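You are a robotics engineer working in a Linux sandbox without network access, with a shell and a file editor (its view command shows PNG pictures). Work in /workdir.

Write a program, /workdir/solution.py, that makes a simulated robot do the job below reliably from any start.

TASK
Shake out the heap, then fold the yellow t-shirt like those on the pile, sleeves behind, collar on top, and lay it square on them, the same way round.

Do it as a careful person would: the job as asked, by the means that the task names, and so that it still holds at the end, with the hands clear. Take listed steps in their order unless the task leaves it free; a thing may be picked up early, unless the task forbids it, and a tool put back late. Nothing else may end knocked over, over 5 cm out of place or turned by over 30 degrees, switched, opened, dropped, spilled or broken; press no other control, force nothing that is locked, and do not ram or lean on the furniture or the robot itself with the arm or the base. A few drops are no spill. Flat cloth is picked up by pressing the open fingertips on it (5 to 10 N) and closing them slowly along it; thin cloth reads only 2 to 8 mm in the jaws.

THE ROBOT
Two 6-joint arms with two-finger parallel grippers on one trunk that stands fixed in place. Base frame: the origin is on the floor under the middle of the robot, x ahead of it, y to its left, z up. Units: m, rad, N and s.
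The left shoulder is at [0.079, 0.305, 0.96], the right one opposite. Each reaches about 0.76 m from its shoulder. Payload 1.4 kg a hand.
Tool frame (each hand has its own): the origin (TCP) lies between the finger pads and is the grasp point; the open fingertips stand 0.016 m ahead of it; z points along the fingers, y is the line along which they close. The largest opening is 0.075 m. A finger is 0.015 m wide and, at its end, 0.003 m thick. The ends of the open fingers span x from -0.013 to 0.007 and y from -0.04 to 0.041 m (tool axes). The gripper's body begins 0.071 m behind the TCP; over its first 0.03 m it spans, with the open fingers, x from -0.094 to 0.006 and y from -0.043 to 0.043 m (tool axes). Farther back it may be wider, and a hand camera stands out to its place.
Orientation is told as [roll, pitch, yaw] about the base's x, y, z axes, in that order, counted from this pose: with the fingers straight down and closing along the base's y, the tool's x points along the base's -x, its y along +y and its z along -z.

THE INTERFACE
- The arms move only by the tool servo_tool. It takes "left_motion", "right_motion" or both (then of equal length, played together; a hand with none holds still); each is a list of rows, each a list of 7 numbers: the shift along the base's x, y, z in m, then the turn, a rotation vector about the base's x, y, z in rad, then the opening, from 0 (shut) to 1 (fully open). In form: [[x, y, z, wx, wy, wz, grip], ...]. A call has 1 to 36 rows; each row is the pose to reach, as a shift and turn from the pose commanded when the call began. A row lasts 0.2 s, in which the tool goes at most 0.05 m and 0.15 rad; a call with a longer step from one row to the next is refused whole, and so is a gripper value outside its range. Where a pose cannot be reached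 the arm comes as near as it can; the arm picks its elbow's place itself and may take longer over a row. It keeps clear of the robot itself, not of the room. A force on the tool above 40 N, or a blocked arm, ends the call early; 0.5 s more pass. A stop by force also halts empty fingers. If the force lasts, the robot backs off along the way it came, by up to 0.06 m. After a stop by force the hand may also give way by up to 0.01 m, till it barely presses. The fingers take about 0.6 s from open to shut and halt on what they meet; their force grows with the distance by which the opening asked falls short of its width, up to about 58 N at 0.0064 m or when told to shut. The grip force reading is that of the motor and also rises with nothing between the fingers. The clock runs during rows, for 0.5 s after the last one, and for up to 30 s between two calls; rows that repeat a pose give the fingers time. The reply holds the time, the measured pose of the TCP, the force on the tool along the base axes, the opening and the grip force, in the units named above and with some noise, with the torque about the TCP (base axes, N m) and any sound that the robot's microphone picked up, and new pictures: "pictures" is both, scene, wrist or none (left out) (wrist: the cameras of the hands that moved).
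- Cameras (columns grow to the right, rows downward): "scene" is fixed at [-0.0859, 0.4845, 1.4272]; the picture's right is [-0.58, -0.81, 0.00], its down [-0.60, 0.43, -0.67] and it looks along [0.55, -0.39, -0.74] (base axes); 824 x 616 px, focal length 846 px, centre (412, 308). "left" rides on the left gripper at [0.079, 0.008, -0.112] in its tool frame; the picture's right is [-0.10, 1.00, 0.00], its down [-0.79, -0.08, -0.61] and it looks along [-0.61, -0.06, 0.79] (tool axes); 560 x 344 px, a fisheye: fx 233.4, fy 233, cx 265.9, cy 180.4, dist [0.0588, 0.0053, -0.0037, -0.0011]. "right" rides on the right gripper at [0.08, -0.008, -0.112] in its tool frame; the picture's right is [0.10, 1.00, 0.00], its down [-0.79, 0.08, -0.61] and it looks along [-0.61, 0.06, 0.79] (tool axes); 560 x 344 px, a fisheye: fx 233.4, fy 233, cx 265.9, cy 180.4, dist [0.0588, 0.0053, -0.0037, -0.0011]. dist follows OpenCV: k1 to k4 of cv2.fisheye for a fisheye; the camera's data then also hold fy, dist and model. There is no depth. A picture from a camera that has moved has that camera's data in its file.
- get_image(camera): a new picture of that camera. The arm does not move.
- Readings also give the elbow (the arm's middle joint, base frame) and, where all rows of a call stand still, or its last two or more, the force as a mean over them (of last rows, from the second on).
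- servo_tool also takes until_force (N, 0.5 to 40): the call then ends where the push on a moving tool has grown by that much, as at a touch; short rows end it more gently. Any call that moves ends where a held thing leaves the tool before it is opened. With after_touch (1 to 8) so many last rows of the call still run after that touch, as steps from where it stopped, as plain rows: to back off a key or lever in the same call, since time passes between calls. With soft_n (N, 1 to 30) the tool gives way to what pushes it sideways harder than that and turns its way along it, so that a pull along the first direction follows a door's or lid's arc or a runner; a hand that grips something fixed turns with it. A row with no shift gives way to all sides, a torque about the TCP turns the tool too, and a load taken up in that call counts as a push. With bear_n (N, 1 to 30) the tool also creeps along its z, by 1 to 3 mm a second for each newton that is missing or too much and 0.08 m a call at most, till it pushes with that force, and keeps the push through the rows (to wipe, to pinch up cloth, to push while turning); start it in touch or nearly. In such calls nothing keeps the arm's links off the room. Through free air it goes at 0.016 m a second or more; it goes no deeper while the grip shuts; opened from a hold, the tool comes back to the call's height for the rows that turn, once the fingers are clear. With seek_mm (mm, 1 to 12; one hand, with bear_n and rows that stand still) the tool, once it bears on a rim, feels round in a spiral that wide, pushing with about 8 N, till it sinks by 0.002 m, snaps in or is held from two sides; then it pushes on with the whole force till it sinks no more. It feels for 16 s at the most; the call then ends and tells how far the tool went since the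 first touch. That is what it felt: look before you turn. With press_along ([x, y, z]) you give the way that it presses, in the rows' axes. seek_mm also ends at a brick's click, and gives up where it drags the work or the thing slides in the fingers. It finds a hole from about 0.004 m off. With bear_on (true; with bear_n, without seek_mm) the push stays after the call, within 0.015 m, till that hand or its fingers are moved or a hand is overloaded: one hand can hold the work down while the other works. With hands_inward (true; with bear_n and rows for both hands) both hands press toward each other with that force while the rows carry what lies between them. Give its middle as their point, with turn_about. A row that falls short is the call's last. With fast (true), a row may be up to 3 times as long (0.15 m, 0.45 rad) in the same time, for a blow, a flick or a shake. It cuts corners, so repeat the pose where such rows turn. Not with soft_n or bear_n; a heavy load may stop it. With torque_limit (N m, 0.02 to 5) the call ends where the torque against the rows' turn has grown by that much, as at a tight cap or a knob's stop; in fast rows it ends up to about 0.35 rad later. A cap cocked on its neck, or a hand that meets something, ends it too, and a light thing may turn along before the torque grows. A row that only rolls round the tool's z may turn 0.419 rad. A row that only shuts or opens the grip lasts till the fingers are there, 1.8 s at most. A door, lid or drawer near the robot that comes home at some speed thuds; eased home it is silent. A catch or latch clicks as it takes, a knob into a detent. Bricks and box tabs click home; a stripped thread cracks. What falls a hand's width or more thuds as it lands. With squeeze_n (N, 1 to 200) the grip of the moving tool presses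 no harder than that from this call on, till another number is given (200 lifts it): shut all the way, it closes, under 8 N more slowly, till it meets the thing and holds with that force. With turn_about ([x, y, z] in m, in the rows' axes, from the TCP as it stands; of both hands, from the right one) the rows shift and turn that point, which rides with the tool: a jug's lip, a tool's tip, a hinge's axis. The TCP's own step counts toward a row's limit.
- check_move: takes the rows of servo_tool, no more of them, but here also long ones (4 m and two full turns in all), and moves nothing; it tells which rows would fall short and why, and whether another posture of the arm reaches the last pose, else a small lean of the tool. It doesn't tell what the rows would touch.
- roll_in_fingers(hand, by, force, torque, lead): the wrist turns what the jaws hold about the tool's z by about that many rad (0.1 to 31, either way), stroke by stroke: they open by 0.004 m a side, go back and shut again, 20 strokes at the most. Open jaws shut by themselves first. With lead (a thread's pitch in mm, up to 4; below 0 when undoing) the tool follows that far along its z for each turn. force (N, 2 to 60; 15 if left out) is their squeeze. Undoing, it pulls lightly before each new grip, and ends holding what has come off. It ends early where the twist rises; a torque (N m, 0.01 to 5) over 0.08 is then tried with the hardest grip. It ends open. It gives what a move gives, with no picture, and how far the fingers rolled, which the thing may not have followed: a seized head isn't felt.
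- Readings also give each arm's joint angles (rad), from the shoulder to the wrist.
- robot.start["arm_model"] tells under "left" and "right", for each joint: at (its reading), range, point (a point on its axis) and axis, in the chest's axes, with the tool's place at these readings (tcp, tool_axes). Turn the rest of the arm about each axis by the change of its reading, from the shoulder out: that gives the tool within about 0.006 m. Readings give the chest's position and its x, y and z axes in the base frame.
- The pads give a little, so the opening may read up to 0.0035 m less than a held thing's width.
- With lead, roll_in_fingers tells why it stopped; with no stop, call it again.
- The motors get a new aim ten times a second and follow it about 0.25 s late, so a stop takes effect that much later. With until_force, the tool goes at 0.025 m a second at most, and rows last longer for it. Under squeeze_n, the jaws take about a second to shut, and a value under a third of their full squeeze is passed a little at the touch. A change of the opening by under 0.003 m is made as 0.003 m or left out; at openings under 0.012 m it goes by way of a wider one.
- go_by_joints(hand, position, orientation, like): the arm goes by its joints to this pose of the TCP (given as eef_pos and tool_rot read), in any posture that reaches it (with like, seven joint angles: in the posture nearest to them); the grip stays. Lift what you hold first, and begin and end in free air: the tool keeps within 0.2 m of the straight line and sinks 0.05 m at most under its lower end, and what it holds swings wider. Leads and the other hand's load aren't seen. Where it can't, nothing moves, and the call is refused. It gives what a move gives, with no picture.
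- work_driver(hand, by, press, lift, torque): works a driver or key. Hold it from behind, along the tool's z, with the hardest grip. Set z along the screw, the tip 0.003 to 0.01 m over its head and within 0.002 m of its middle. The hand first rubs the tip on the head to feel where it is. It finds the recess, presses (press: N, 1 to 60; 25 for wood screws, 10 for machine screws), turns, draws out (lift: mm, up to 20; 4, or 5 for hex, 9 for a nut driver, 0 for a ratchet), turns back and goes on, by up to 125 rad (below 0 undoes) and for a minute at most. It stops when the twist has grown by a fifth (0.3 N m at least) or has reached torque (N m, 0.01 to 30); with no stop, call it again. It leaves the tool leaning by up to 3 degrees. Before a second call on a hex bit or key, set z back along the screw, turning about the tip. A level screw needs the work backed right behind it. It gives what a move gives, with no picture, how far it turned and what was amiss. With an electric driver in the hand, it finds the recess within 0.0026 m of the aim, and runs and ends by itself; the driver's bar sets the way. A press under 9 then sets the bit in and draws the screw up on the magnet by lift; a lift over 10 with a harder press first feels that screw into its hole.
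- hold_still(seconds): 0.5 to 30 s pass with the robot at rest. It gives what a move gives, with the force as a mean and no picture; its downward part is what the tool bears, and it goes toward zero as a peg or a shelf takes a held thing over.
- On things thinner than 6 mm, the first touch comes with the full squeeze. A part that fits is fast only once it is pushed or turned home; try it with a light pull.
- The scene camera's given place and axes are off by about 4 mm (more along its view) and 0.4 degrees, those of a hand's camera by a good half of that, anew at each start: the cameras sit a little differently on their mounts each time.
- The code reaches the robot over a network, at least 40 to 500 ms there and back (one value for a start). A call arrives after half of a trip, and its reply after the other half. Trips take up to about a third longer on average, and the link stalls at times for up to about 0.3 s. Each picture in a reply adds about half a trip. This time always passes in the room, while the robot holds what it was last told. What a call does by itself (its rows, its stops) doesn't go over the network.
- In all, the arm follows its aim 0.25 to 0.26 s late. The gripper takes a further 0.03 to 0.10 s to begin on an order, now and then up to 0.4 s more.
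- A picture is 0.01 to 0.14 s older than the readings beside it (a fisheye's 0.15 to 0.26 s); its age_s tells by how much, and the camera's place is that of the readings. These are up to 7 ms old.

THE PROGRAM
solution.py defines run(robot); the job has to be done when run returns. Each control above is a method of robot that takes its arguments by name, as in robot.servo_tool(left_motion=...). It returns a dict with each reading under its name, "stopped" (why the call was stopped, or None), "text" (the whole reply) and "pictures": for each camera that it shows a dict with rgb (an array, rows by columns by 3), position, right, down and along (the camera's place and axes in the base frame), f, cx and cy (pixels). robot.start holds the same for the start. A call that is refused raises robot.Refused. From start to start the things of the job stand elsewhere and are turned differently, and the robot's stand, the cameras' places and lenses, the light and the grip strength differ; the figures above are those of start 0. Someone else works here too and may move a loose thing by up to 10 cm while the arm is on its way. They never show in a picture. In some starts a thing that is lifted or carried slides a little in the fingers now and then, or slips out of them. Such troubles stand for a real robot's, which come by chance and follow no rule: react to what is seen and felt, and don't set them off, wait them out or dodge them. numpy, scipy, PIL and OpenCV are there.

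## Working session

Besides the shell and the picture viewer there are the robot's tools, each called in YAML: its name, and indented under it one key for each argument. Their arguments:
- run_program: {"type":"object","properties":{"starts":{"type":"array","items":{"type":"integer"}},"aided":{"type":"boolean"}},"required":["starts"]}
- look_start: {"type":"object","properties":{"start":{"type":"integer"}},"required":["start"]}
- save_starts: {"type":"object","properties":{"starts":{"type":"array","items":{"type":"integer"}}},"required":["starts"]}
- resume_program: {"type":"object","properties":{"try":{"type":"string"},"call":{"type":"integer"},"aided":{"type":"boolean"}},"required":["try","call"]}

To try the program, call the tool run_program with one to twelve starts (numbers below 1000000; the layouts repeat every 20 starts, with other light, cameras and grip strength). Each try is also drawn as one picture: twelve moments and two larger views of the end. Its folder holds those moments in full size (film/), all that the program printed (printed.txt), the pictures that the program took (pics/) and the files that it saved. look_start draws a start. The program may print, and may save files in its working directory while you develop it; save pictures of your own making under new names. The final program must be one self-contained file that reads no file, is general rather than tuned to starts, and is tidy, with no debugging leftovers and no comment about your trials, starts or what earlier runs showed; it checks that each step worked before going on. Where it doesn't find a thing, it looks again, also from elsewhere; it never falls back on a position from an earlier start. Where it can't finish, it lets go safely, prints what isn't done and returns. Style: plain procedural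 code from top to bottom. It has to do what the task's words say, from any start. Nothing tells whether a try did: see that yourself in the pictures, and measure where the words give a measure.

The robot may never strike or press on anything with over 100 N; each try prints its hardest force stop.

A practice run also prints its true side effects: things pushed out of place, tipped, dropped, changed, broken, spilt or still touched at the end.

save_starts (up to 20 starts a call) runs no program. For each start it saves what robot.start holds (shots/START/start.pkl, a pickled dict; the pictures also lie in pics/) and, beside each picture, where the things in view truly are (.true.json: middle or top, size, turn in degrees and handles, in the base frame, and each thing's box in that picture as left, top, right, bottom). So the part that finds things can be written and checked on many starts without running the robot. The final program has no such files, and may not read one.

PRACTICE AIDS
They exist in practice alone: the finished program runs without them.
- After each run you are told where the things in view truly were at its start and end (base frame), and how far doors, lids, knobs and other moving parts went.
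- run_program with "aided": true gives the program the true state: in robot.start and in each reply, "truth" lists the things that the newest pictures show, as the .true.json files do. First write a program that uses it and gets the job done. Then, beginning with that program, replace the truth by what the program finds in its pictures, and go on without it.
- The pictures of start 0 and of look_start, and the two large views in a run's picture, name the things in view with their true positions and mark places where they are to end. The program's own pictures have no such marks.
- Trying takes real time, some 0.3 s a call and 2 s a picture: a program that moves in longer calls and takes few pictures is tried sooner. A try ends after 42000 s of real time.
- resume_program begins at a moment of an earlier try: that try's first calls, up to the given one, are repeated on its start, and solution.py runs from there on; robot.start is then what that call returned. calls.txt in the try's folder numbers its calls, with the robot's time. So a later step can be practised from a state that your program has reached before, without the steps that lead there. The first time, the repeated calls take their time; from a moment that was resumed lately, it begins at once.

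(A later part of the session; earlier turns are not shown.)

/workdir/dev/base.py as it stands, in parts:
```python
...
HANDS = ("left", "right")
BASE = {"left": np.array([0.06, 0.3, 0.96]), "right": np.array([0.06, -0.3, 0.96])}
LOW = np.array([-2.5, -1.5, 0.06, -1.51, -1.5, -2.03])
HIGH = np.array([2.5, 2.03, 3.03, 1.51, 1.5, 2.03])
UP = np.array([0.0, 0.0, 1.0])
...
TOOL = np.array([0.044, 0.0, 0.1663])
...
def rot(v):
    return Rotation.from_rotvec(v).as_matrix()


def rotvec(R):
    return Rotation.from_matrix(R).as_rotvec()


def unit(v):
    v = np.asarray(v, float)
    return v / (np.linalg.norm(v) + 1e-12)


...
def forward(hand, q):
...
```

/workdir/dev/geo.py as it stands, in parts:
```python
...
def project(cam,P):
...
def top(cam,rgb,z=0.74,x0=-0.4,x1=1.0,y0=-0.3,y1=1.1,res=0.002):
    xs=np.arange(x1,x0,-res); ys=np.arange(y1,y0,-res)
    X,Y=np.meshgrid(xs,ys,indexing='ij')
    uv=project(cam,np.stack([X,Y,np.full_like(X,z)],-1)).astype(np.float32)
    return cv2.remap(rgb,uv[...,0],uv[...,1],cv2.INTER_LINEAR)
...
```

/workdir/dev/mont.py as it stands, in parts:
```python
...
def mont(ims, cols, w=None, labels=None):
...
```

run_program:
  starts: [0,1,3,7,9,12,15,17]

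```text
start 0: the program ran to its end; ended at 128 s after 83 calls; force stops 0; side effects: none; picture: runs/006_start0/film.png
truly, at the start (base frame, m): yellow t-shirt middle [0.317, 0.342, 0.767], its own corners (two of the hem, then the upper outer ends) [[0.336, 0.289, 0.742], [0.386, 0.355, 0.742], [0.398, 0.397, 0.741], [0.277, 0.26, 0.741]], the middle of its top edge [0.285, 0.442, 0.749], 20% lying open; folded white t-shirt middle [0.078, 0.584, 0.771], turned -43.0 degrees; folded blue t-shirt middle [0.082, 0.595, 0.75], turned -46.0 degrees
truly, at the end (base frame, m): yellow t-shirt middle [0.317, 0.342, 0.767], its own corners (two of the hem, then the upper outer ends) [[0.336, 0.289, 0.742], [0.386, 0.355, 0.742], [0.398, 0.397, 0.741], [0.277, 0.26, 0.741]], the middle of its top edge [0.285, 0.442, 0.749], 20% lying open; folded white t-shirt middle [0.078, 0.584, 0.771], turned -43.0 degrees; folded blue t-shirt middle [0.082, 0.595, 0.75], turned -46.0 degrees
281

start 1: the program ran to its end; ended at 124 s after 83 calls; force stops 0; side effects: none; picture: runs/006_start1/film.png
truly, at the start (base frame, m): yellow t-shirt middle [0.314, 0.372, 0.767], its own corners (two of the hem, then the upper outer ends) [[0.301, 0.428, 0.742], [0.244, 0.367, 0.742], [0.228, 0.327, 0.741], [0.363, 0.45, 0.741]], the middle of its top edge [0.335, 0.27, 0.749], 20% lying open; folded white t-shirt middle [0.046, 0.622, 0.771], turned -60.0 degrees; folded blue t-shirt middle [0.053, 0.629, 0.75], turned -62.0 degrees
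truly, at the end (base frame, m): yellow t-shirt middle [0.314, 0.372, 0.767], its own corners (two of the hem, then the upper outer ends) [[0.301, 0.428, 0.742], [0.244, 0.367, 0.742], [0.228, 0.327, 0.741], [0.363, 0.45, 0.741]], the middle of its top edge [0.335, 0.27, 0.749], 20% lying open; folded white t-shirt middle [0.046, 0.622, 0.771], turned -60.0 degrees; folded blue t-shirt middle [0.053, 0.629, 0.75], turned -62.0 degrees
279

start 3: the program ran to its end; ended at 115 s after 83 calls; force stops 0; side effects: none; picture: runs/006_start3/film.png
truly, at the start (base frame, m): yellow t-shirt middle [0.314, 0.372, 0.767], its own corners (two of the hem, then the upper outer ends) [[0.3, 0.427, 0.742], [0.244, 0.367, 0.742], [0.228, 0.326, 0.741], [0.362, 0.45, 0.741]], the middle of its top edge [0.336, 0.27, 0.749], 20% lying open; folded white t-shirt middle [0.0, 0.594, 0.771], turned -48.0 degrees; folded blue t-shirt middle [0.007, 0.601, 0.75], turned -51.0 degrees
truly, at the end (base frame, m): yellow t-shirt middle [0.314, 0.372, 0.767], its own corners (two of the hem, then the upper outer ends) [[0.3, 0.427, 0.742], [0.244, 0.367, 0.742], [0.228, 0.326, 0.741], [0.362, 0.45, 0.741]], the middle of its top edge [0.336, 0.27, 0.749], 20% lying open; folded white t-shirt middle [0.0, 0.594, 0.771], turned -48.0 degrees; folded blue t-shirt middle [0.007, 0.601, 0.75], turned -51.0 degrees
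261

start 7: the program ran to its end; ended at 127 s after 83 calls; force stops 0; side effects: none; picture: runs/006_start7/film.png
truly, at the start (base frame, m): yellow t-shirt middle [0.326, 0.366, 0.767], its own corners (two of the hem, then the upper outer ends) [[0.362, 0.411, 0.742], [0.279, 0.419, 0.742], [0.237, 0.408, 0.741], [0.417, 0.376, 0.741]], the middle of its top edge [0.258, 0.288, 0.749], 20% lying open
truly, at the end (base frame, m): yellow t-shirt middle [0.326, 0.366, 0.767], its own corners (two of the hem, then the upper outer ends) [[0.362, 0.411, 0.742], [0.279, 0.419, 0.742], [0.237, 0.408, 0.741], [0.417, 0.376, 0.741]], the middle of its top edge [0.258, 0.288, 0.749], 20% lying open; folded white t-shirt middle [0.07, 0.641, 0.771], turned -58.0 degrees; folded blue t-shirt middle [0.078, 0.647, 0.75], turned -60.0 degrees
283

start 9: the program ran to its end; ended at 116 s after 83 calls; force stops 0; side effects: none; picture: runs/006_start9/film.png
truly, at the start (base frame, m): yellow t-shirt middle [0.33, 0.357, 0.767], its own corners (two of the hem, then the upper outer ends) [[0.386, 0.367, 0.742], [0.328, 0.427, 0.742], [0.289, 0.446, 0.741], [0.405, 0.305, 0.741]], the middle of its top edge [0.226, 0.341, 0.749], 20% lying open
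truly, at the end (base frame, m): yellow t-shirt middle [0.33, 0.357, 0.767], its own corners (two of the hem, then the upper outer ends) [[0.386, 0.367, 0.742], [0.328, 0.427, 0.742], [0.289, 0.446, 0.741], [0.405, 0.305, 0.741]], the middle of its top edge [0.226, 0.341, 0.749], 20% lying open; folded white t-shirt middle [0.035, 0.639, 0.771], turned -63.0 degrees; folded blue t-shirt middle [0.041, 0.647, 0.75], turned -66.0 degrees
260

start 12: the program ran to its end; ended at 146 s after 83 calls; force stops 0; side effects: none; picture: runs/006_start12/film.png
truly, at the start (base frame, m): yellow t-shirt middle [0.313, 0.342, 0.767], its own corners (two of the hem, then the upper outer ends) [[0.319, 0.285, 0.742], [0.383, 0.338, 0.742], [0.405, 0.375, 0.741], [0.254, 0.272, 0.741]], the middle of its top edge [0.306, 0.446, 0.749], 20% lying open; folded white t-shirt middle [-0.026, 0.585, 0.771], turned -51.0 degrees; folded blue t-shirt middle [-0.018, 0.591, 0.75], turned -53.0 degrees
truly, at the end (base frame, m): yellow t-shirt middle [0.313, 0.342, 0.767], its own corners (two of the hem, then the upper outer ends) [[0.319, 0.285, 0.742], [0.383, 0.338, 0.742], [0.405, 0.375, 0.741], [0.254, 0.272, 0.741]], the middle of its top edge [0.306, 0.446, 0.749], 20% lying open; folded white t-shirt middle [-0.026, 0.585, 0.771], turned -51.0 degrees; folded blue t-shirt middle [-0.018, 0.591, 0.75], turned -53.0 degrees
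318

start 15: the program ran to its end; ended at 137 s after 83 calls; force stops 0; side effects: none; picture: runs/006_start15/film.png
truly, at the start (base frame, m): yellow t-shirt middle [0.305, 0.368, 0.767], its own corners (two of the hem, then the upper outer ends) [[0.26, 0.403, 0.742], [0.253, 0.32, 0.742], [0.266, 0.278, 0.741], [0.293, 0.459, 0.741]], the middle of its top edge [0.386, 0.302, 0.749], 20% lying open; folded white t-shirt middle [0.031, 0.655, 0.771], turned -27.0 degrees; folded blue t-shirt middle [0.03, 0.669, 0.75], turned -30.0 degrees
truly, at the end (base frame, m): yellow t-shirt middle [0.305, 0.368, 0.767], its own corners (two of the hem, then the upper outer ends) [[0.26, 0.403, 0.742], [0.253, 0.32, 0.742], [0.266, 0.278, 0.741], [0.293, 0.459, 0.741]], the middle of its top edge [0.386, 0.302, 0.749], 20% lying open; folded white t-shirt middle [0.031, 0.655, 0.771], turned -27.0 degrees; folded blue t-shirt middle [0.03, 0.669, 0.75], turned -30.0 degrees
290

start 17: the program ran to its end; ended at 124 s after 83 calls; force stops 0; side effects: none; picture: runs/006_start17/film.png
truly, at the start (base frame, m): yellow t-shirt middle [0.302, 0.35, 0.767], its own corners (two of the hem, then the upper outer ends) [[0.258, 0.313, 0.742], [0.338, 0.289, 0.742], [0.381, 0.293, 0.741], [0.21, 0.358, 0.741]], the middle of its top edge [0.383, 0.415, 0.749], 20% lying open; folded white t-shirt middle [0.049, 0.563, 0.771], turned -23.0 degrees; folded blue t-shirt middle [0.049, 0.574, 0.75], turned -26.0 degrees
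truly, at the end (base frame, m): yellow t-shirt middle [0.302, 0.35, 0.767], its own corners (two of the hem, then the upper outer ends) [[0.258, 0.313, 0.742], [0.338, 0.289, 0.742], [0.381, 0.293, 0.741], [0.21, 0.358, 0.741]], the middle of its top edge [0.383, 0.415, 0.749], 20% lying open; folded white t-shirt middle [0.049, 0.563, 0.771], turned -23.0 degrees; folded blue t-shirt middle [0.049, 0.574, 0.75], turned -26.0 degrees
281
```

```bash
cd /workdir; ls runs/006_start0; grep -h -E "short|swing" runs/006_start0/log.txt | cut -c1-300; python3 - <<'E'
import sys; sys.path.insert(0,'dev')
from geo import *; from mont import mont
import pickle
D=pickle.load(open('runs/006_start0/cal.pkl','rb'))
cv2.imwrite('view/a.png',mont([top(d['cam'],d['cam']['rgb'][...,::-1],res=0.005) for d in D],7,labels=range(40)))
E
```

```text
cal.pkl
calls.txt
film
film.png
log.txt
pics
printed.txt
solution.py
swing: no joints right [-0.442 -0.82   1.911  1.402  0.506 -0.569] None
swing: no joints right None [ 1.386  0.742  1.128  1.388 -0.849 -1.602]
swing: no joints right [ 1.386  0.742  1.128  1.388 -0.849 -1.602] None
swing: no joints right None [ 1.081  0.812  0.809  1.13   0.    -0.   ]
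  t=103.8 (2.7s real) right to [0.3  0.15 0.95] err [ 0.068 -0.009  0.203] [-0.239 -0.847  0.799] F [-0.1, -0.7, 0.9] open 0.0 44.2  ["row 3 (row 3: the arm can't take that pose from this posture; short by 0.01 m and 0.07 rad)"] 
swing: no joints right None [ 1.123  1.018  0.799  0.905 -0.     0.   ]
```

View /workdir/view/a.png

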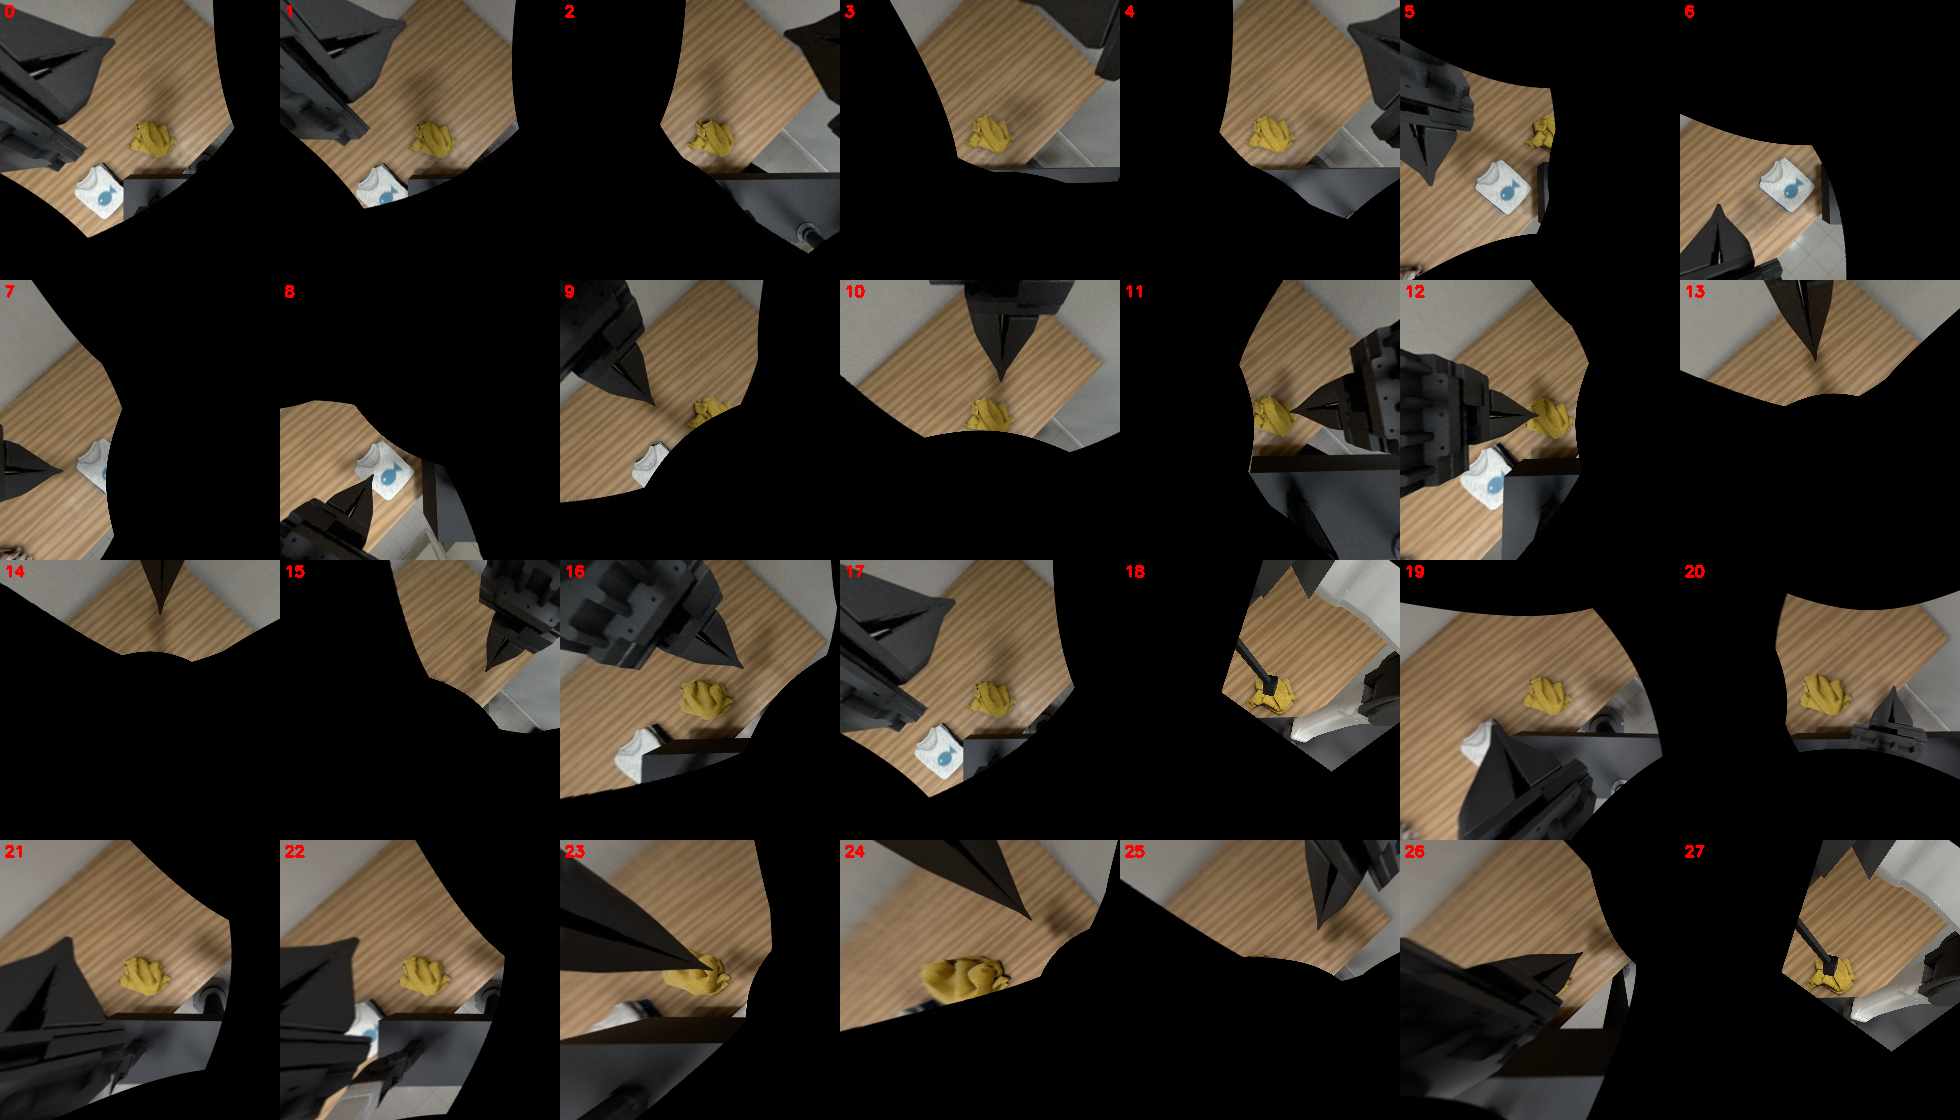

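```bash
cd /workdir; cat > dev/edges.py <<'E'
import sys; sys.path.insert(0,'dev')
from base import *; from geo import *; from mont import mont
from scipy.optimize import least_squares
from scipy.ndimage import map_coordinates, gaussian_filter
import pickle
Z=0.74
def rays(cam,uv):
    x=(uv[...,0]-cam['cx'])/cam['f']; y=(uv[...,1]-cam['cy'])/cam.get('fy',cam['f'])
    if cam.get('model')=='fisheye':
        td=np.hypot(x,y)+1e-9; th=td.copy(); k=cam['dist']
        for _ in range(8):
            t2=th*th; th=td/(1+t2*(k[0]+t2*(k[1]+t2*(k[2]+t2*k[3]))))
        d=np.stack([np.sin(th)*x/td,np.sin(th)*y/td,np.cos(th)],-1)
    else:
        d=np.stack([x,y,np.ones_like(x)],-1); d/=np.linalg.norm(d,axis=-1,keepdims=True)
    return d@np.array([cam['right'],cam['down'],cam['along']])
def turned(cam,w,t=0):
    R=rot(w); c=dict(cam)
    for k in('right','down','along'): c[k]=R@cam[k]
    c['position']=cam['position']+t
    return c
def lines(T):
    a,n,f,r=T; U=np.array([np.cos(a),np.sin(a),0]); V=np.array([-np.sin(a),np.cos(a),0]); z=Z*UP
    return [(n*U+r*V+z,V,U,1.5),(f*U+r*V+z,V,-U,1.5),(n*U+r*V+z,U,V,f-n)]
def woodness(rgb):
    f=gaussian_filter(rgb.astype(float),(0.7,0.7,0))+4
    return (f[...,0]-f[...,2])/f.sum(-1), f.sum(-1)/3, (f[...,1]-f[...,2])/f.sum(-1)
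def find(cam,T,span,feat):
    W,I,Y=feat; out=[]; H,Wd=W.shape
    for li,(p,d,n,L) in enumerate(lines(T)):
        P=p+np.arange(0.02,L-0.02,0.008)[:,None]*d
        uv=project(cam,P); t=project(cam,P+0.002*d)-uv; t/=np.linalg.norm(t,axis=1,keepdims=True)+1e-9
        nn=np.stack([-t[:,1],t[:,0]],1); nn*=np.sign(((project(cam,P+0.005*n)-uv)*nn).sum(1))[:,None]
        s=np.arange(-span-4,span+4.1,0.5); Q=uv[:,None]+s[None,:,None]*nn[:,None]
        g=lambda A: map_coordinates(A,[Q[...,1],Q[...,0]],order=1,cval=np.nan)
        w,i,y=g(W),g(I),g(Y); last=None
        for k in range(len(P)):
            dw=w[k,10:-6]-w[k,6:-10]; 
            if np.all(np.isnan(dw)): continue
            j=int(np.nanargmax(dw))+8
            if not dw[j-8]>0.035: continue
            inn=slice(j+4,j+9); ou=slice(j-8,j-3)
            if not(np.mean(w[k,inn])>0.12 and np.mean(y[k,inn])<0.75*np.mean(w[k,inn]) and np.mean(i[k,ou])>40 and np.mean(i[k,inn])>40): continue
            # subpixel on linear colour
            q=Q[k,j-6:j+7]; col=np.stack([map_coordinates(cam['rgb'][...,c].astype(float),[q[:,1],q[:,0]],order=1) for c in range(3)],1) if span<6 else None
            if col is not None:
                e=col[-1]-col[0]; al=(col-col[0])@e/(e@e+1e-9); off=(0.5-al.clip(0,1).mean())*6.5
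            else: off=0
            pt=Q[k,j]+off*nn[k]
            if last is not None and np.linalg.norm(pt-last)<3: continue
            last=pt; out.append((li,*pt))
    return np.array(out).reshape(-1,3)
def resid(cam,T,E,D=None):
    D=rays(cam,E[:,1:]) if D is None else D
    N=np.array([unit(np.cross(p-cam['position'],d)) for p,d,n,L in lines(T)])
    return (N[E[:,0].astype(int)]*D).sum(1)*cam['f']
def fit(cam,T):
    feat=woodness(cam['rgb']); w=np.zeros(3)
    for span,sc in((25,6),(12,2),(4,1),(3,0.5)):
        E=find(turned(cam,w),T,span,feat)
        if len(E)<10: return w,E
        w=least_squares(lambda w:np.concatenate([resid(turned(cam,w),T,E),w/0.06]),w,loss='cauchy',f_scale=sc).x
    return w,E[np.abs(resid(turned(cam,w),T,E))<1.5]
if __name__=='__main__':
    T0=np.array([0.83,0.25,0.93,-0.55])
    for s in [0,1,3,7,9,12,15,17]:
        D=pickle.load(open(f'runs/006_start{s}/cal.pkl','rb')); ims=[]
        for d in D:
            d['w'],d['E']=fit(d['cam'],T0)
            im=d['cam']['rgb'][...,::-1].copy()
            for l,u,v in d['E']: cv2.circle(im,(int(u),int(v)),2,[(0,0,255),(0,255,0),(255,0,0)][int(l)],-1)
            ims.append(im)
        pickle.dump(D,open(f'dev/cal{s}.pkl','wb'))
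        if s==15: cv2.imwrite('view/a.png',mont([cv2.resize(i,(280,172)) for i in ims],7,labels=range(40)))
        print(s,[tuple(np.bincount(d['E'][:,0].astype(int),minlength=3).tolist()) for d in D][:12])
E
python3 dev/edges.py
```

```text
0 [(0, 16, 6), (3, 17, 6), (29, 0, 28), (40, 0, 33), (40, 0, 29), (2, 3, 0), (14, 4, 0), (7, 58, 0), (41, 5, 0), (0, 83, 5), (6, 65, 11), (15, 0, 54)]
1 [(36, 5, 15), (36, 8, 23), (22, 0, 23), (3, 30, 16), (31, 0, 23), (21, 5, 0), (35, 0, 0), (35, 9, 0), (38, 0, 0), (0, 10, 17), (6, 63, 11), (12, 0, 56)]
3 [(9, 15, 4), (31, 4, 21), (40, 0, 15), (40, 0, 22), (37, 0, 23), (16, 5, 0), (41, 0, 0), (6, 55, 0), (42, 0, 0), (0, 84, 5), (48, 0, 32), (15, 0, 53)]
7 [(0, 18, 22), (0, 13, 28), (28, 0, 31), (41, 0, 40), (37, 0, 34), (0, 27, 0), (24, 5, 0), (7, 59, 0), (46, 6, 0), (0, 90, 5), (5, 67, 8), (16, 0, 56)]
9 [(31, 19, 0), (43, 0, 17), (41, 0, 13), (44, 0, 15), (35, 0, 21), (13, 1, 0), (33, 0, 0), (36, 6, 0), (38, 0, 0), (0, 77, 6), (49, 0, 36), (19, 0, 52)]
12 [(34, 9, 17), (32, 4, 26), (32, 0, 15), (42, 0, 19), (34, 0, 5), (17, 4, 0), (36, 0, 0), (8, 56, 0), (22, 0, 0), (0, 17, 19), (49, 0, 30), (13, 0, 53)]
15 [(8, 14, 8), (2, 16, 26), (32, 0, 20), (42, 0, 34), (38, 1, 32), (15, 3, 0), (46, 0, 0), (7, 56, 0), (45, 5, 0), (0, 85, 5), (5, 67, 8), (15, 0, 55)]
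17 [(33, 1, 14), (25, 1, 21), (28, 0, 22), (41, 0, 22), (33, 0, 21), (22, 5, 0), (46, 0, 0), (38, 3, 0), (43, 5, 0), (0, 80, 6), (6, 68, 8), (11, 0, 59)]
```

View /workdir/view/a.png

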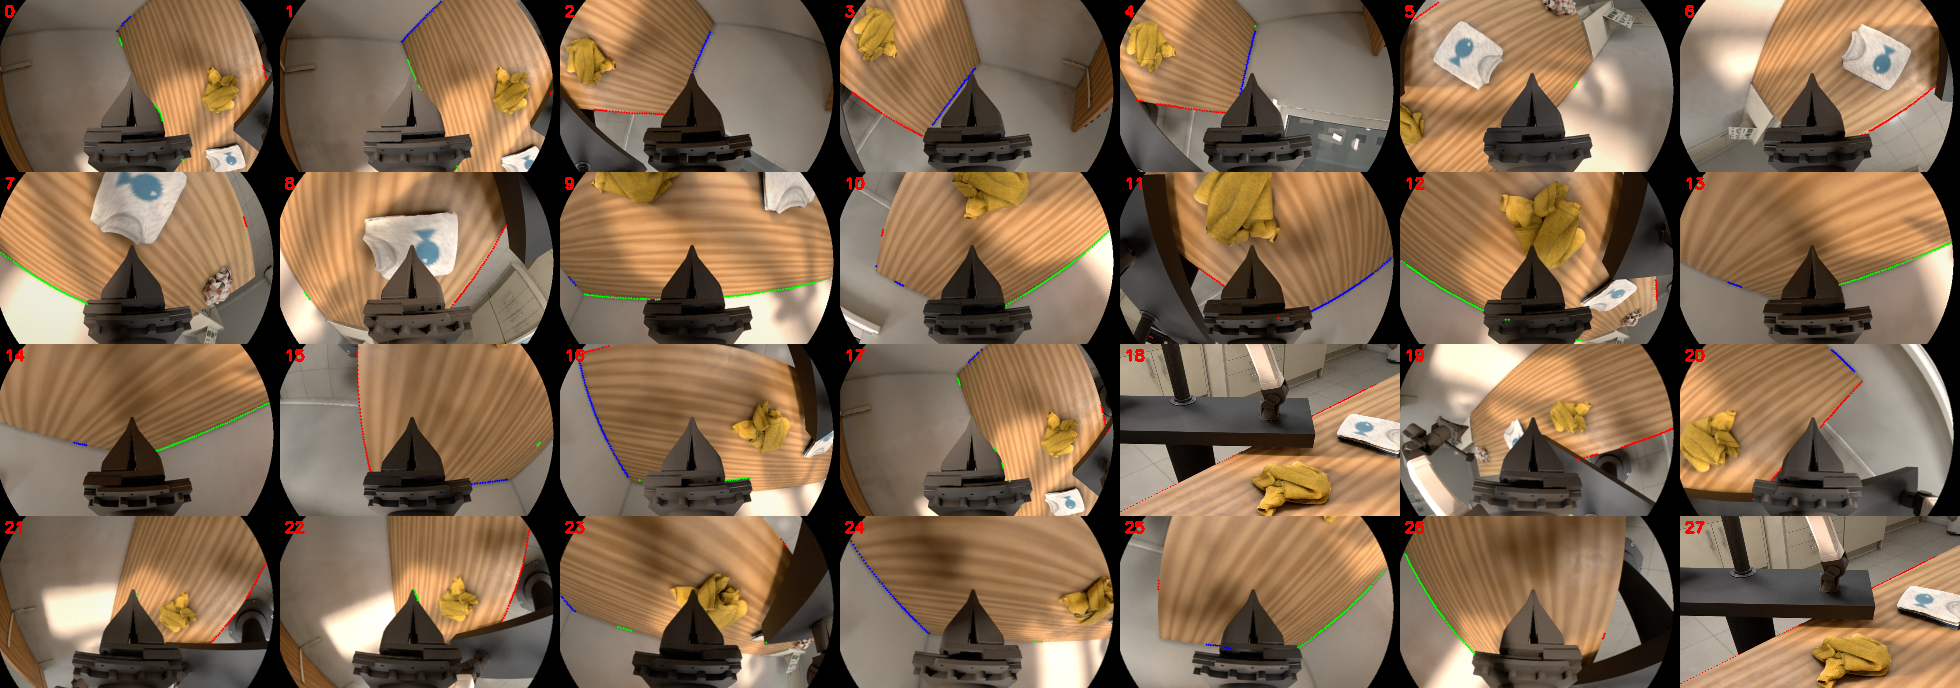

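```bash
cd /workdir; cat > dev/edges2.py <<'E'
import sys; sys.path.insert(0,'dev')
from edges import *
cams=[pickle.load(open(f'shots/{i}/start.pkl','rb'))['pictures']['scene'] for i in range(20)]
cams+=[pickle.load(open(f'runs/006_start{s}/cal.pkl','rb'))[18]['cam'] for s in [0,1,3,7,9,12,15,17]]
feats=[woodness(c['rgb']) for c in cams]
T=np.array([0.83,0.25,0.98,-0.55])
for span,sc in((60,10),(30,5),(20,3)):
    Es=[find(c,T,span,f) for c,f in zip(cams,feats)]
    T=least_squares(lambda T:np.concatenate([resid(c,T,E) for c,E in zip(cams,Es)]),T,loss='cauchy',f_scale=sc).x
    print(T,np.degrees(T[0]))
for i,(c,E) in enumerate(zip(cams,Es)):
    r=resid(c,T,E); print(i,[(int((E[:,0]==l).sum()),round(float(np.median(r[E[:,0]==l])),1) if (E[:,0]==l).sum()>5 else None) for l in range(3)],end=' | ')
E
python3 dev/edges2.py
```

```text
[ 0.786  0.246  1.038 -0.6  ] 45.00783133046175
[ 0.787  0.245  1.035 -0.606] 45.082731879531444
[ 0.787  0.245  1.031 -0.609] 45.108533622005204
0 [(0, None), (0, None), (29, -2.2)] | 1 [(18, 0.5), (0, None), (50, 4.0)] | 2 [(57, 2.8), (25, 4.5), (20, -3.1)] | 3 [(49, -1.5), (0, None), (0, None)] | 4 [(26, -5.4), (0, None), (41, 7.3)] | 5 [(0, None), (24, 9.7), (11, -5.6)] | 6 [(69, -3.4), (0, None), (12, 1.5)] | 7 [(71, -0.7), (0, None), (0, None)] | 8 [(66, -2.5), (0, None), (31, 2.4)] | 9 [(34, 0.4), (47, -1.1), (51, -9.5)] | 10 [(49, -2.4), (42, 9.6), (46, 1.7)] | 11 [(42, 7.3), (0, None), (0, None)] | 12 [(37, -1.3), (0, None), (0, None)] | 13 [(0, None), (0, None), (41, -2.7)] | 14 [(24, -4.3), (0, None), (0, None)] | 15 [(74, 1.0), (0, None), (0, None)] | 16 [(65, 2.4), (0, None), (38, -0.1)] | 17 [(45, 0.2), (0, None), (19, -6.2)] | 18 [(47, 6.2), (0, None), (0, None)] | 19 [(50, 1.8), (0, None), (0, None)] | 20 [(62, -0.5), (0, None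), (33, -14.2)] | 21 [(38, 0.0), (0, None), (10, 2.9)] | 22 [(53, -1.5), (0, None), (37, 4.2)] | 23 [(72, -0.7), (0, None), (0, None)] | 24 [(21, -0.0), (39, -1.0), (64, -9.2)] | 25 [(38, -1.3), (0, None), (0, None)] | 26 [(92, 0.2), (0, None), (0, None)] | 27 [(67, 0.6), (0, None), (38, -6.3)] | 
```

```bash
cd /workdir; cat > dev/edges3.py <<'E'
import sys; sys.path.insert(0,'dev')
from edges import *
T0=np.array([np.pi/4,0.245,1.04,-0.61])
LO,HI=LOW.copy(),HIGH.copy(); LOW-=0.2; HIGH+=0.2
def qread(h,q):
    return np.array([-q[0] if h=='left' else q[0],q[1],q[3],q[4],(q[5]-np.pi/2)*(1 if h=='left' else -1),q[6]*(-1 if h=='left' else 1)])
def model(d,x):
    h=d['hand']; q=d['qq']; p0,R0=forward(h,q)
    w=p0-R0@TOOL-BASE[h]; lever=np.hypot(w[0],w[1])
    dq=x[:6].copy(); dq[1]+=x[9]*lever; dq[2]+=x[10]*np.sin(q[1]+q[2]-0.24); dq[3]+=x[11]*np.sin(q[1]+q[2]+q[3])
    p,R=forward(h,q+dq); c=d['cam']; A=R@rot(x[6:9])@R0.T
    o=dict(c); o['position']=p+R@R0.T@(c['position']-p0)
    for k in('right','down','along'): o[k]=A@c[k]
    return o,p-p0,rotvec(R@R0.T)
SIG=np.array([.04]*6+[.005]*3+[.03,.02,.02])
for s in [0,1,3,7,9,12,15,17]:
    D=pickle.load(open(f'runs/006_start{s}/cal.pkl','rb'))
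    for h in HANDS:
        DD=[d for d in D if d['hand']==h]
        for d in DD: d['qq']=qread(h,d['q']); d['feat']=woodness(d['cam']['rgb'])
        x=np.zeros(12)
        for span,sc in((25,6),(15,3),(8,2),(5,1)):
            for d in DD: d['E']=find(model(d,x)[0],T0,span,d['feat'])
            x=least_squares(lambda x:np.concatenate([resid(model(d,x)[0],T0,d['E']) for d in DD]+[x/SIG*2]),x,loss='cauchy',f_scale=sc).x
        r=[resid(model(d,x)[0],T0,d['E']) for d in DD]
        print(s,h,np.degrees(x).round(1),'n',sum(map(len,r)),'med %.2f'%np.median(np.abs(np.concatenate(r))),'tcp shift %.1f mm rot %.1f'%(np.mean([np.linalg.norm(model(d,x)[1]) for d in DD])*1000,np.degrees(np.mean([np.linalg.norm(model(d,x)[2]) for d in DD]))))
        if s in(0,15) and h=='left':
            for d,rr in zip(DD,r): print('    ',[(int((d['E'][:,0]==l).sum()),round(float(np.median(rr[d['E'][:,0]==l])),1)) if (d['E'][:,0]==l).sum()>4 else None for l in range(3)],(model(d,x)[1]*1000).round(0))
E
python3 dev/edges3.py
```

```text
0 left [ 0.2  1.5 -2.8  0.6 -1.  -0.4  0.2 -0.1  1.4 -0.5  0.1 -0.3] n 1446 med 0.70 tcp shift 9.6 mm rot 1.5
     [(12, -0.5), (25, -0.2), (23, 0.7)] [ 4. -1.  8.]
     [(14, 0.2), (17, -0.0), (31, -0.2)] [3. 0. 8.]
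     [(32, 0.2), (12, 0.1), (36, -0.0)] [ 5. -1.  6.]
     [(39, -0.5), (33, -0.8), (40, -0.1)] [ 5. -4.  5.]
     [(43, -1.4), (18, -1.9), (41, -0.8)] [ 3. -5.  5.]
     [(5, 1.2), (16, 6.7), None] [3. 6. 2.]
     [(17, -1.2), (26, 5.5), None] [-2.  6.  7.]
     [(34, -2.6), (52, 2.6), None] [2. 8. 2.]
     [(43, -2.1), (12, 5.3), None] [ 2. 12.  5.]
     [None, (68, 4.3), (20, -2.8)] [8. 5. 3.]
     [(44, 1.1), (46, 0.1), (25, -0.3)] [ 9. -2.  4.]
     [(16, 0.7), None, (33, -0.3)] [11. -3.  4.]
     [None, (49, 0.2), None] [12.  1.  6.]
     [None, (63, 1.6), (56, -0.8)] [11.  1.  3.]
     [None, (59, 0.1), (65, -0.3)] [ 8. -1.  3.]
     [(36, -0.7), (21, -2.2), (20, -1.6)] [ 7. -6.  2.]
     [(35, -0.2), (36, -1.2), (67, 0.0)] [ 8. -5.  4.]
     [(15, 0.1), (26, 0.3), (23, 0.1)] [ 4. -1.  8.]
0 right [ -0.8   9.4  -9.5   3.5   0.8  -3.4  -0.3  -0.2   1.5 -13.1   5.    0.3] n 685 med 0.36 tcp shift 10.1 mm rot 3.7
1 left [ -0.   11.6 -19.4   8.7   0.2   2.2   0.1  -0.2  -2.6  -9.7   7.1   1. ] n 1491 med 0.76 tcp shift 16.4 mm rot 4.8
1 right [  0.3  11.5 -11.7   4.7  -2.8  -2.9  -0.   -0.2   0.1 -16.    6.1   0.6] n 718 med 0.40 tcp shift 9.2 mm rot 5.1
3 left [ 0.   6.4 -6.8  4.4 -0.5  2.5  0.4 -0.3 -3.1 -4.2  0.2 -0.7] n 1606 med 0.74 tcp shift 11.4 mm rot 3.6
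3 right [  0.9  13.8 -17.4   8.3  -4.    0.1   0.2  -0.2   1.6 -16.8   7.1   0.1] n 759 med 0.37 tcp shift 8.2 mm rot 4.8
7 left [-0.4 -5.3  5.9 -4.9 -0.9  0.6  0.  -0.3  0.3  5.2 -1.5 -0.1] n 1531 med 0.50 tcp shift 7.0 mm rot 4.1
7 right [-0.7 -2.4  3.  -3.4  1.5  0.4 -0.1 -0.5  0.5 -0.1  1.4  1.4] n 661 med 0.31 tcp shift 4.8 mm rot 1.9
9 left [ -0.1  13.2 -19.2   9.1  -0.5   0.9   0.7  -0.3  -4.3 -10.5   5.5   0.2] n 1614 med 0.88 tcp shift 20.9 mm rot 4.7
9 right [-0.1  5.3 -4.6  2.  -1.2 -2.9 -0.2 -0.2  1.9 -6.9  1.8 -0.2] n 830 med 0.35 tcp shift 7.0 mm rot 3.4
12 left [  0.6  12.8 -19.1   8.5  -2.2   3.8   0.3  -0.1  -3.1 -10.2   6.3   0.7] n 1550 med 0.81 tcp shift 19.3 mm rot 6.0
12 right [ -1.   19.6 -21.1   8.6   1.1  -1.1  -0.1  -0.4   0.6 -25.2   9.7   0.1] n 619 med 0.41 tcp shift 17.3 mm rot 4.1
15 left [-0.9 -3.1  3.2 -2.7  1.1 -0.7 -0.  -0.5 -0.4  3.5 -1.4 -0.6] n 1607 med 0.51 tcp shift 6.3 mm rot 3.0
     [(37, -0.2), (32, 0.0), (22, 0.7)] [-2. -2.  9.]
     [(24, -0.5), (29, -0.5), (28, 0.5)] [-1. -4.  7.]
     [(32, -0.4), (14, -0.8), (28, 0.4)] [-0. -3. 10.]
     [(43, 0.9), (32, -0.3), (47, -0.1)] [-3. -1.  4.]
     [(41, 1.2), (17, -1.9), (42, -1.3)] [-3.  1.  4.]
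     [(15, 3.1), (15, 6.7), None] [4. 0. 6.]
     [(53, 2.8), (16, 5.9), None] [3. 2. 3.]
     [(34, -0.3), (54, 3.3), None] [3. 5. 2.]
     [(49, -0.1), (9, 5.2), None] [2. 3. 1.]
     [None, (70, 3.4), (15, -0.7)] [5. 1. 1.]
     [(48, -0.1), (49, 0.5), (25, -0.3)] [ 3. -2.  1.]
     [(19, 0.5), None, (37, -0.3)] [ 3. -1.  2.]
     [(11, 0.0), (44, 0.3), None] [ 3. -0.  1.]
     [None, (68, 0.8), (55, 0.0)] [ 6. -3.  4.]
     [None, (63, -0.2), (59, 0.0)] [ 6. -6.  5.]
     [(44, -0.3), (25, -0.5), (20, -1.3)] [ 2. -5.  2.]
     [(40, 0.5), (40, 0.4), (66, -1.1)] [ 2. -5.  2.]
     [(42, 0.2), (32, 0.1), (22, 0.3)] [-2. -2.  9.]
15 right [ -0.5  13.6 -15.8   7.3  -0.7  -4.9  -0.   -0.4   0.1 -15.3   5.6  -0.3] n 780 med 0.30 tcp shift 12.6 mm rot 5.8
17 left [-1.   0.2 -1.2  1.1  2.3  1.4 -0.  -0.2 -0.6  0.8 -0.2 -0.4] n 1557 med 0.63 tcp shift 4.6 mm rot 3.0
17 right [ -0.9   9.7 -10.3   5.3   1.   -2.   -0.   -0.2   0.9 -13.1   5.1   0.2] n 734 med 0.42 tcp shift 11.4 mm rot 3.7
```

```bash
cd /workdir; cat > dev/edges4.py <<'E'
import sys; sys.path.insert(0,'dev')
import edges
from edges import *
def lines(T):
    out=[]
    nrm=lambda a:np.array([np.cos(a),np.sin(a),0])
    X=lambda i,j:np.append(np.linalg.solve(np.array([nrm(T[2*i])[:2],nrm(T[2*j])[:2]]),[T[2*i+1],T[2*j+1]]),Z)
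    return [(X(0,2),nrm(T[0]+np.pi/2),nrm(T[0]),1.5),(X(1,2),nrm(T[2]+np.pi/2),-nrm(T[2]),1.5),(X(0,2),nrm(T[4]-np.pi/2),nrm(T[4]),np.linalg.norm(X(0,2)-X(1,2)))]
edges.lines=lines
T0=np.array([np.pi/4,0.245,np.pi/4,1.04,3*np.pi/4,-0.61])
LOW-=0.2; HIGH+=0.2
def qread(h,q):
    return np.array([-q[0] if h=='left' else q[0],q[1],q[3],q[4],(q[5]-np.pi/2)*(1 if h=='left' else -1),q[6]*(-1 if h=='left' else 1)])
def model(d,x):
    h=d['hand']; q=d['qq']; p0,R0=forward(h,q)
    w=p0-R0@TOOL-BASE[h]; lever=np.hypot(w[0],w[1])
    dq=x[:6].copy(); dq[1]+=x[9]*lever; dq[2]+=x[10]*np.sin(q[1]+q[2]-0.24); dq[3]+=x[11]*np.sin(q[1]+q[2]+q[3])
    p,R=forward(h,q+dq); c=d['cam']; A=R@rot(x[6:9])@R0.T
    o=dict(c); o['position']=p+R@R0.T@(c['position']-p0)
    for k in('right','down','along'): o[k]=A@c[k]
    return o,p-p0,rotvec(R@R0.T)
SIG=np.array([.04]*6+[.005]*3+[.03,.02,.02])
if __name__=='__main__':
  for s in [0,1,3,7,9,12,15,17]:
    D=pickle.load(open(f'runs/006_start{s}/cal.pkl','rb'))
    for h in ['left']:
        DD=[d for d in D if d['hand']==h]
        for d in DD: d['qq']=qread(h,d['q']); d['feat']=woodness(d['cam']['rgb'])
        x=np.zeros(18)
        for span,sc in((25,6),(15,3),(8,2),(5,1)):
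            for d in DD: d['E']=find(model(d,x)[0],T0+x[12:],span,d['feat'])
            x=least_squares(lambda x:np.concatenate([resid(model(d,x)[0],T0+x[12:],d['E']) for d in DD]+[x[:12]/SIG*2,x[12:14]*3000]),x,loss='cauchy',f_scale=sc).x
        r=[resid(model(d,x)[0],T0+x[12:],d['E']) for d in DD]; T=T0+x[12:]
        print(s,h,np.degrees(x[:12]).round(1),'T',np.degrees(T[::2]).round(2),T[1::2],'med %.2f'%np.median(np.abs(np.concatenate(r))),'tcp shift %.1f mm rot %.1f'%(np.mean([np.linalg.norm(model(d,x)[1]) for d in DD])*1000,np.degrees(np.mean([np.linalg.norm(model(d,x)[2]) for d in DD]))))
        if s in(1,) and h=='left':
            for d,rr in zip(DD,r): print('    ',[round(float(np.median(rr[d['E'][:,0]==l])),1) if (d['E'][:,0]==l).sum()>4 else None for l in range(3)],(model(d,x)[1]*1000).round(0),np.degrees(model(d,x)[2]).round(1))
E
python3 dev/edges4.py
```

```text
0 left [-0.3  1.9 -3.1  2.5 -1.  -1.2  0.1 -0.2  2.1  0.3 -1.4 -1. ] T [ 45.    42.5  135.77] [ 0.238  1.04  -0.611] med 0.44 tcp shift 11.4 mm rot 1.4
1 left [-0.2  2.4 -4.2  5.7  0.1  0.7 -0.1 -0.4 -0.8 -0.6  0.2  0. ] T [ 45.    43.46 135.81] [ 0.233  1.031 -0.602] med 0.35 tcp shift 8.9 mm rot 4.1
     [-0.4, 0.0, 0.1] [-7. -1. -7.] [ 0.6  3.9 -0.6]
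     [-0.4, 0.6, 0.1] [-6. -3. -6.] [-0.7  3.6 -0.5]
     [-1.0, 0.0, -0.2] [-8. -2. -7.] [ 0.2  3.9 -0.6]
     [0.2, 0.1, -0.5] [-5.  3.  5.] [ 2.7  3.6 -0.5]
     [-0.2, 0.3, -0.0] [-3.  3.  4.] [ 3.8  2.6 -0.5]
     [0.8, 0.1, None] [-2. -5.  4.] [-3.9  2.  -0.7]
     [0.1, 0.3, None] [ 3. -6.  1.] [-3.4 -1.2 -0.7]
     [-0.1, -0.2, None] [ 0. -9.  6.] [-3.9  0.  -0.9]
     [-0.9, 1.4, None] [ 0. -5.  7.] [-4.   0.1 -0.9]
     [None, 0.2, -1.0] [-5. -5.  7.] [-2.8  2.8 -0.9]
     [0.1, -0.4, -0.3] [-8.  0.  8.] [ 0.1  4.  -0.9]
     [-1.3, None, 0.2] [-3. -0.  8.] [ 0.3  4.  -0.9]
     [0.4, -0.5, None] [-5. -1.  8.] [-1.   3.9 -0.9]
     [None, 0.2, -0.2] [-6. -2.  0.] [-0.5  3.9 -0.8]
     [None, -0.1, 0.0] [-10.  -1.  -3.] [ 0.4  3.9 -0.8]
     [-0.1, -0.9, -0.1] [-6.  3.  5.] [ 2.1  3.3 -0.9]
     [1.5, -0.1, 0.4] [-8.  3.  4.] [ 1.7  3.5 -0.9]
     [0.1, 0.5, 0.1] [-7. -1. -7.] [ 0.6  4.  -0.6]
3 left [-0.   0.6 -0.2  2.8 -0.4 -0.3  0.1 -0.5 -0.3  0.5 -0.9 -0.2] T [ 45.    43.35 135.29] [ 0.234  1.036 -0.598] med 0.35 tcp shift 7.3 mm rot 2.6
7 left [-0.2  1.2 -2.3 -1.7 -0.9  0.9 -0.  -0.3  0.1  0.4 -0.4 -0.5] T [ 45.    43.63 135.21] [ 0.252  1.053 -0.617] med 0.30 tcp shift 18.3 mm rot 3.5
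9 left [-0.3  2.2 -3.3  5.2 -0.5 -3.5  0.2 -0.5 -0.2 -0.5  0.1  0.1] T [ 45.    43.28 135.54] [ 0.229  1.028 -0.599] med 0.36 tcp shift 9.4 mm rot 5.1
12 left [ 0.4  1.7 -1.8  4.7 -2.2  1.   0.  -0.2 -0.5  0.  -0.6 -0.2] T [ 45.    43.47 135.61] [ 0.229  1.029 -0.602] med 0.33 tcp shift 10.3 mm rot 4.6
15 left [-0.7  2.3 -4.1  0.4  1.1 -0.7 -0.1 -0.5 -0.1 -0.2 -0.4 -0.8] T [ 45.    43.2  135.34] [ 0.25   1.053 -0.613] med 0.37 tcp shift 18.0 mm rot 2.4
17 left [-0.9  1.  -2.   1.7  2.4  1.1 -0.  -0.3 -0.   0.3 -0.5 -0.2] T [ 45.    43.62 135.14] [ 0.245  1.045 -0.599] med 0.30 tcp shift 5.1 mm rot 2.9
```

```bash
cd /workdir; python3 - <<'E'
import sys; sys.path.insert(0,'dev')
from edges import *
ims=[]
for s in [15,14,9,1]:
    c=pickle.load(open(f'shots/{s}/start.pkl','rb'))['pictures']['scene']; im=c['rgb'][...,::-1].copy()
    x0,x1,y0,y1,z0,z1=-0.12,0.14,-0.40,0.40,0.80,0.853
    B=[[(x1,y0,z1),(x1,y1,z1),(x0,y1,z1),(x0,y0,z1)],[(x1,y0,z0),(x1,y1,z0),(x0,y1,z0)],[(x1,y1,z0),(x1,y1,z1)]]
    for b in B: cv2.polylines(im,[project(c,np.array(b)).astype(np.int32)],False,(0,0,255),1)
    ims.append(im)
cv2.imwrite('view/a.png',mont(ims,4,500))
E
```

```text
(no output)
```

View /workdir/view/a.png

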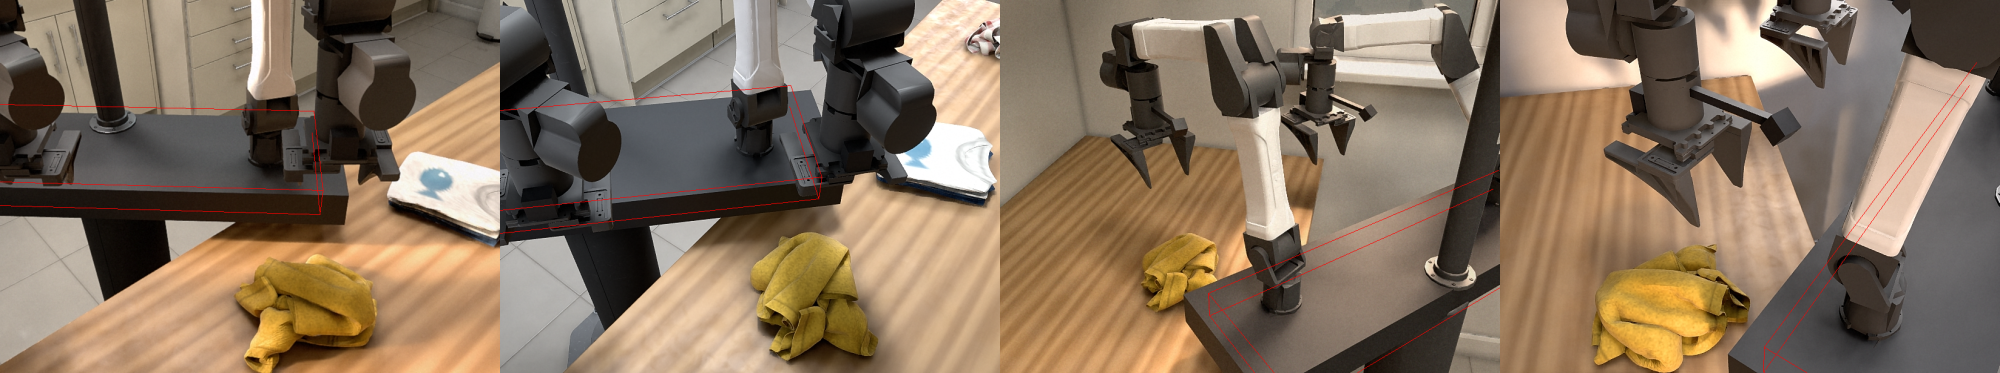

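```bash
cd /workdir; python3 - <<'E'
import sys; sys.path.insert(0,'dev')
from edges import *
k=824/500
obs={'topfront':[(15,347,196),(14,845-500,173),(9,1185-1000,305),(1,1954-1500-0,295)],'botfront':[(15,345,224),(14,840-500,203)]}
obs['topfront'][3]=(1,1742-1500+0,330) if False else obs['topfront'][3]
for n,o in obs.items():
    A=0;b=0
    for s,u,v in o[:3]:
        c=pickle.load(open(f'shots/{s}/start.pkl','rb'))['pictures']['scene']; d=rays(c,np.array([u*k,v*k])); M=np.eye(3)-np.outer(d,d); A=A+M; b=b+M@c['position']
    print(n,np.linalg.solve(A,b))
c=pickle.load(open(f'shots/9/start.pkl','rb'))['pictures']['scene']; d=rays(c,np.array([238*k,372*k])); print(c['position']+d*(0.853-c['position'][2])/d[2])
E
```

```text
topfront [0.139 0.441 0.849]
botfront [0.113 0.45  0.755]
[-0.025  0.441  0.853]
```

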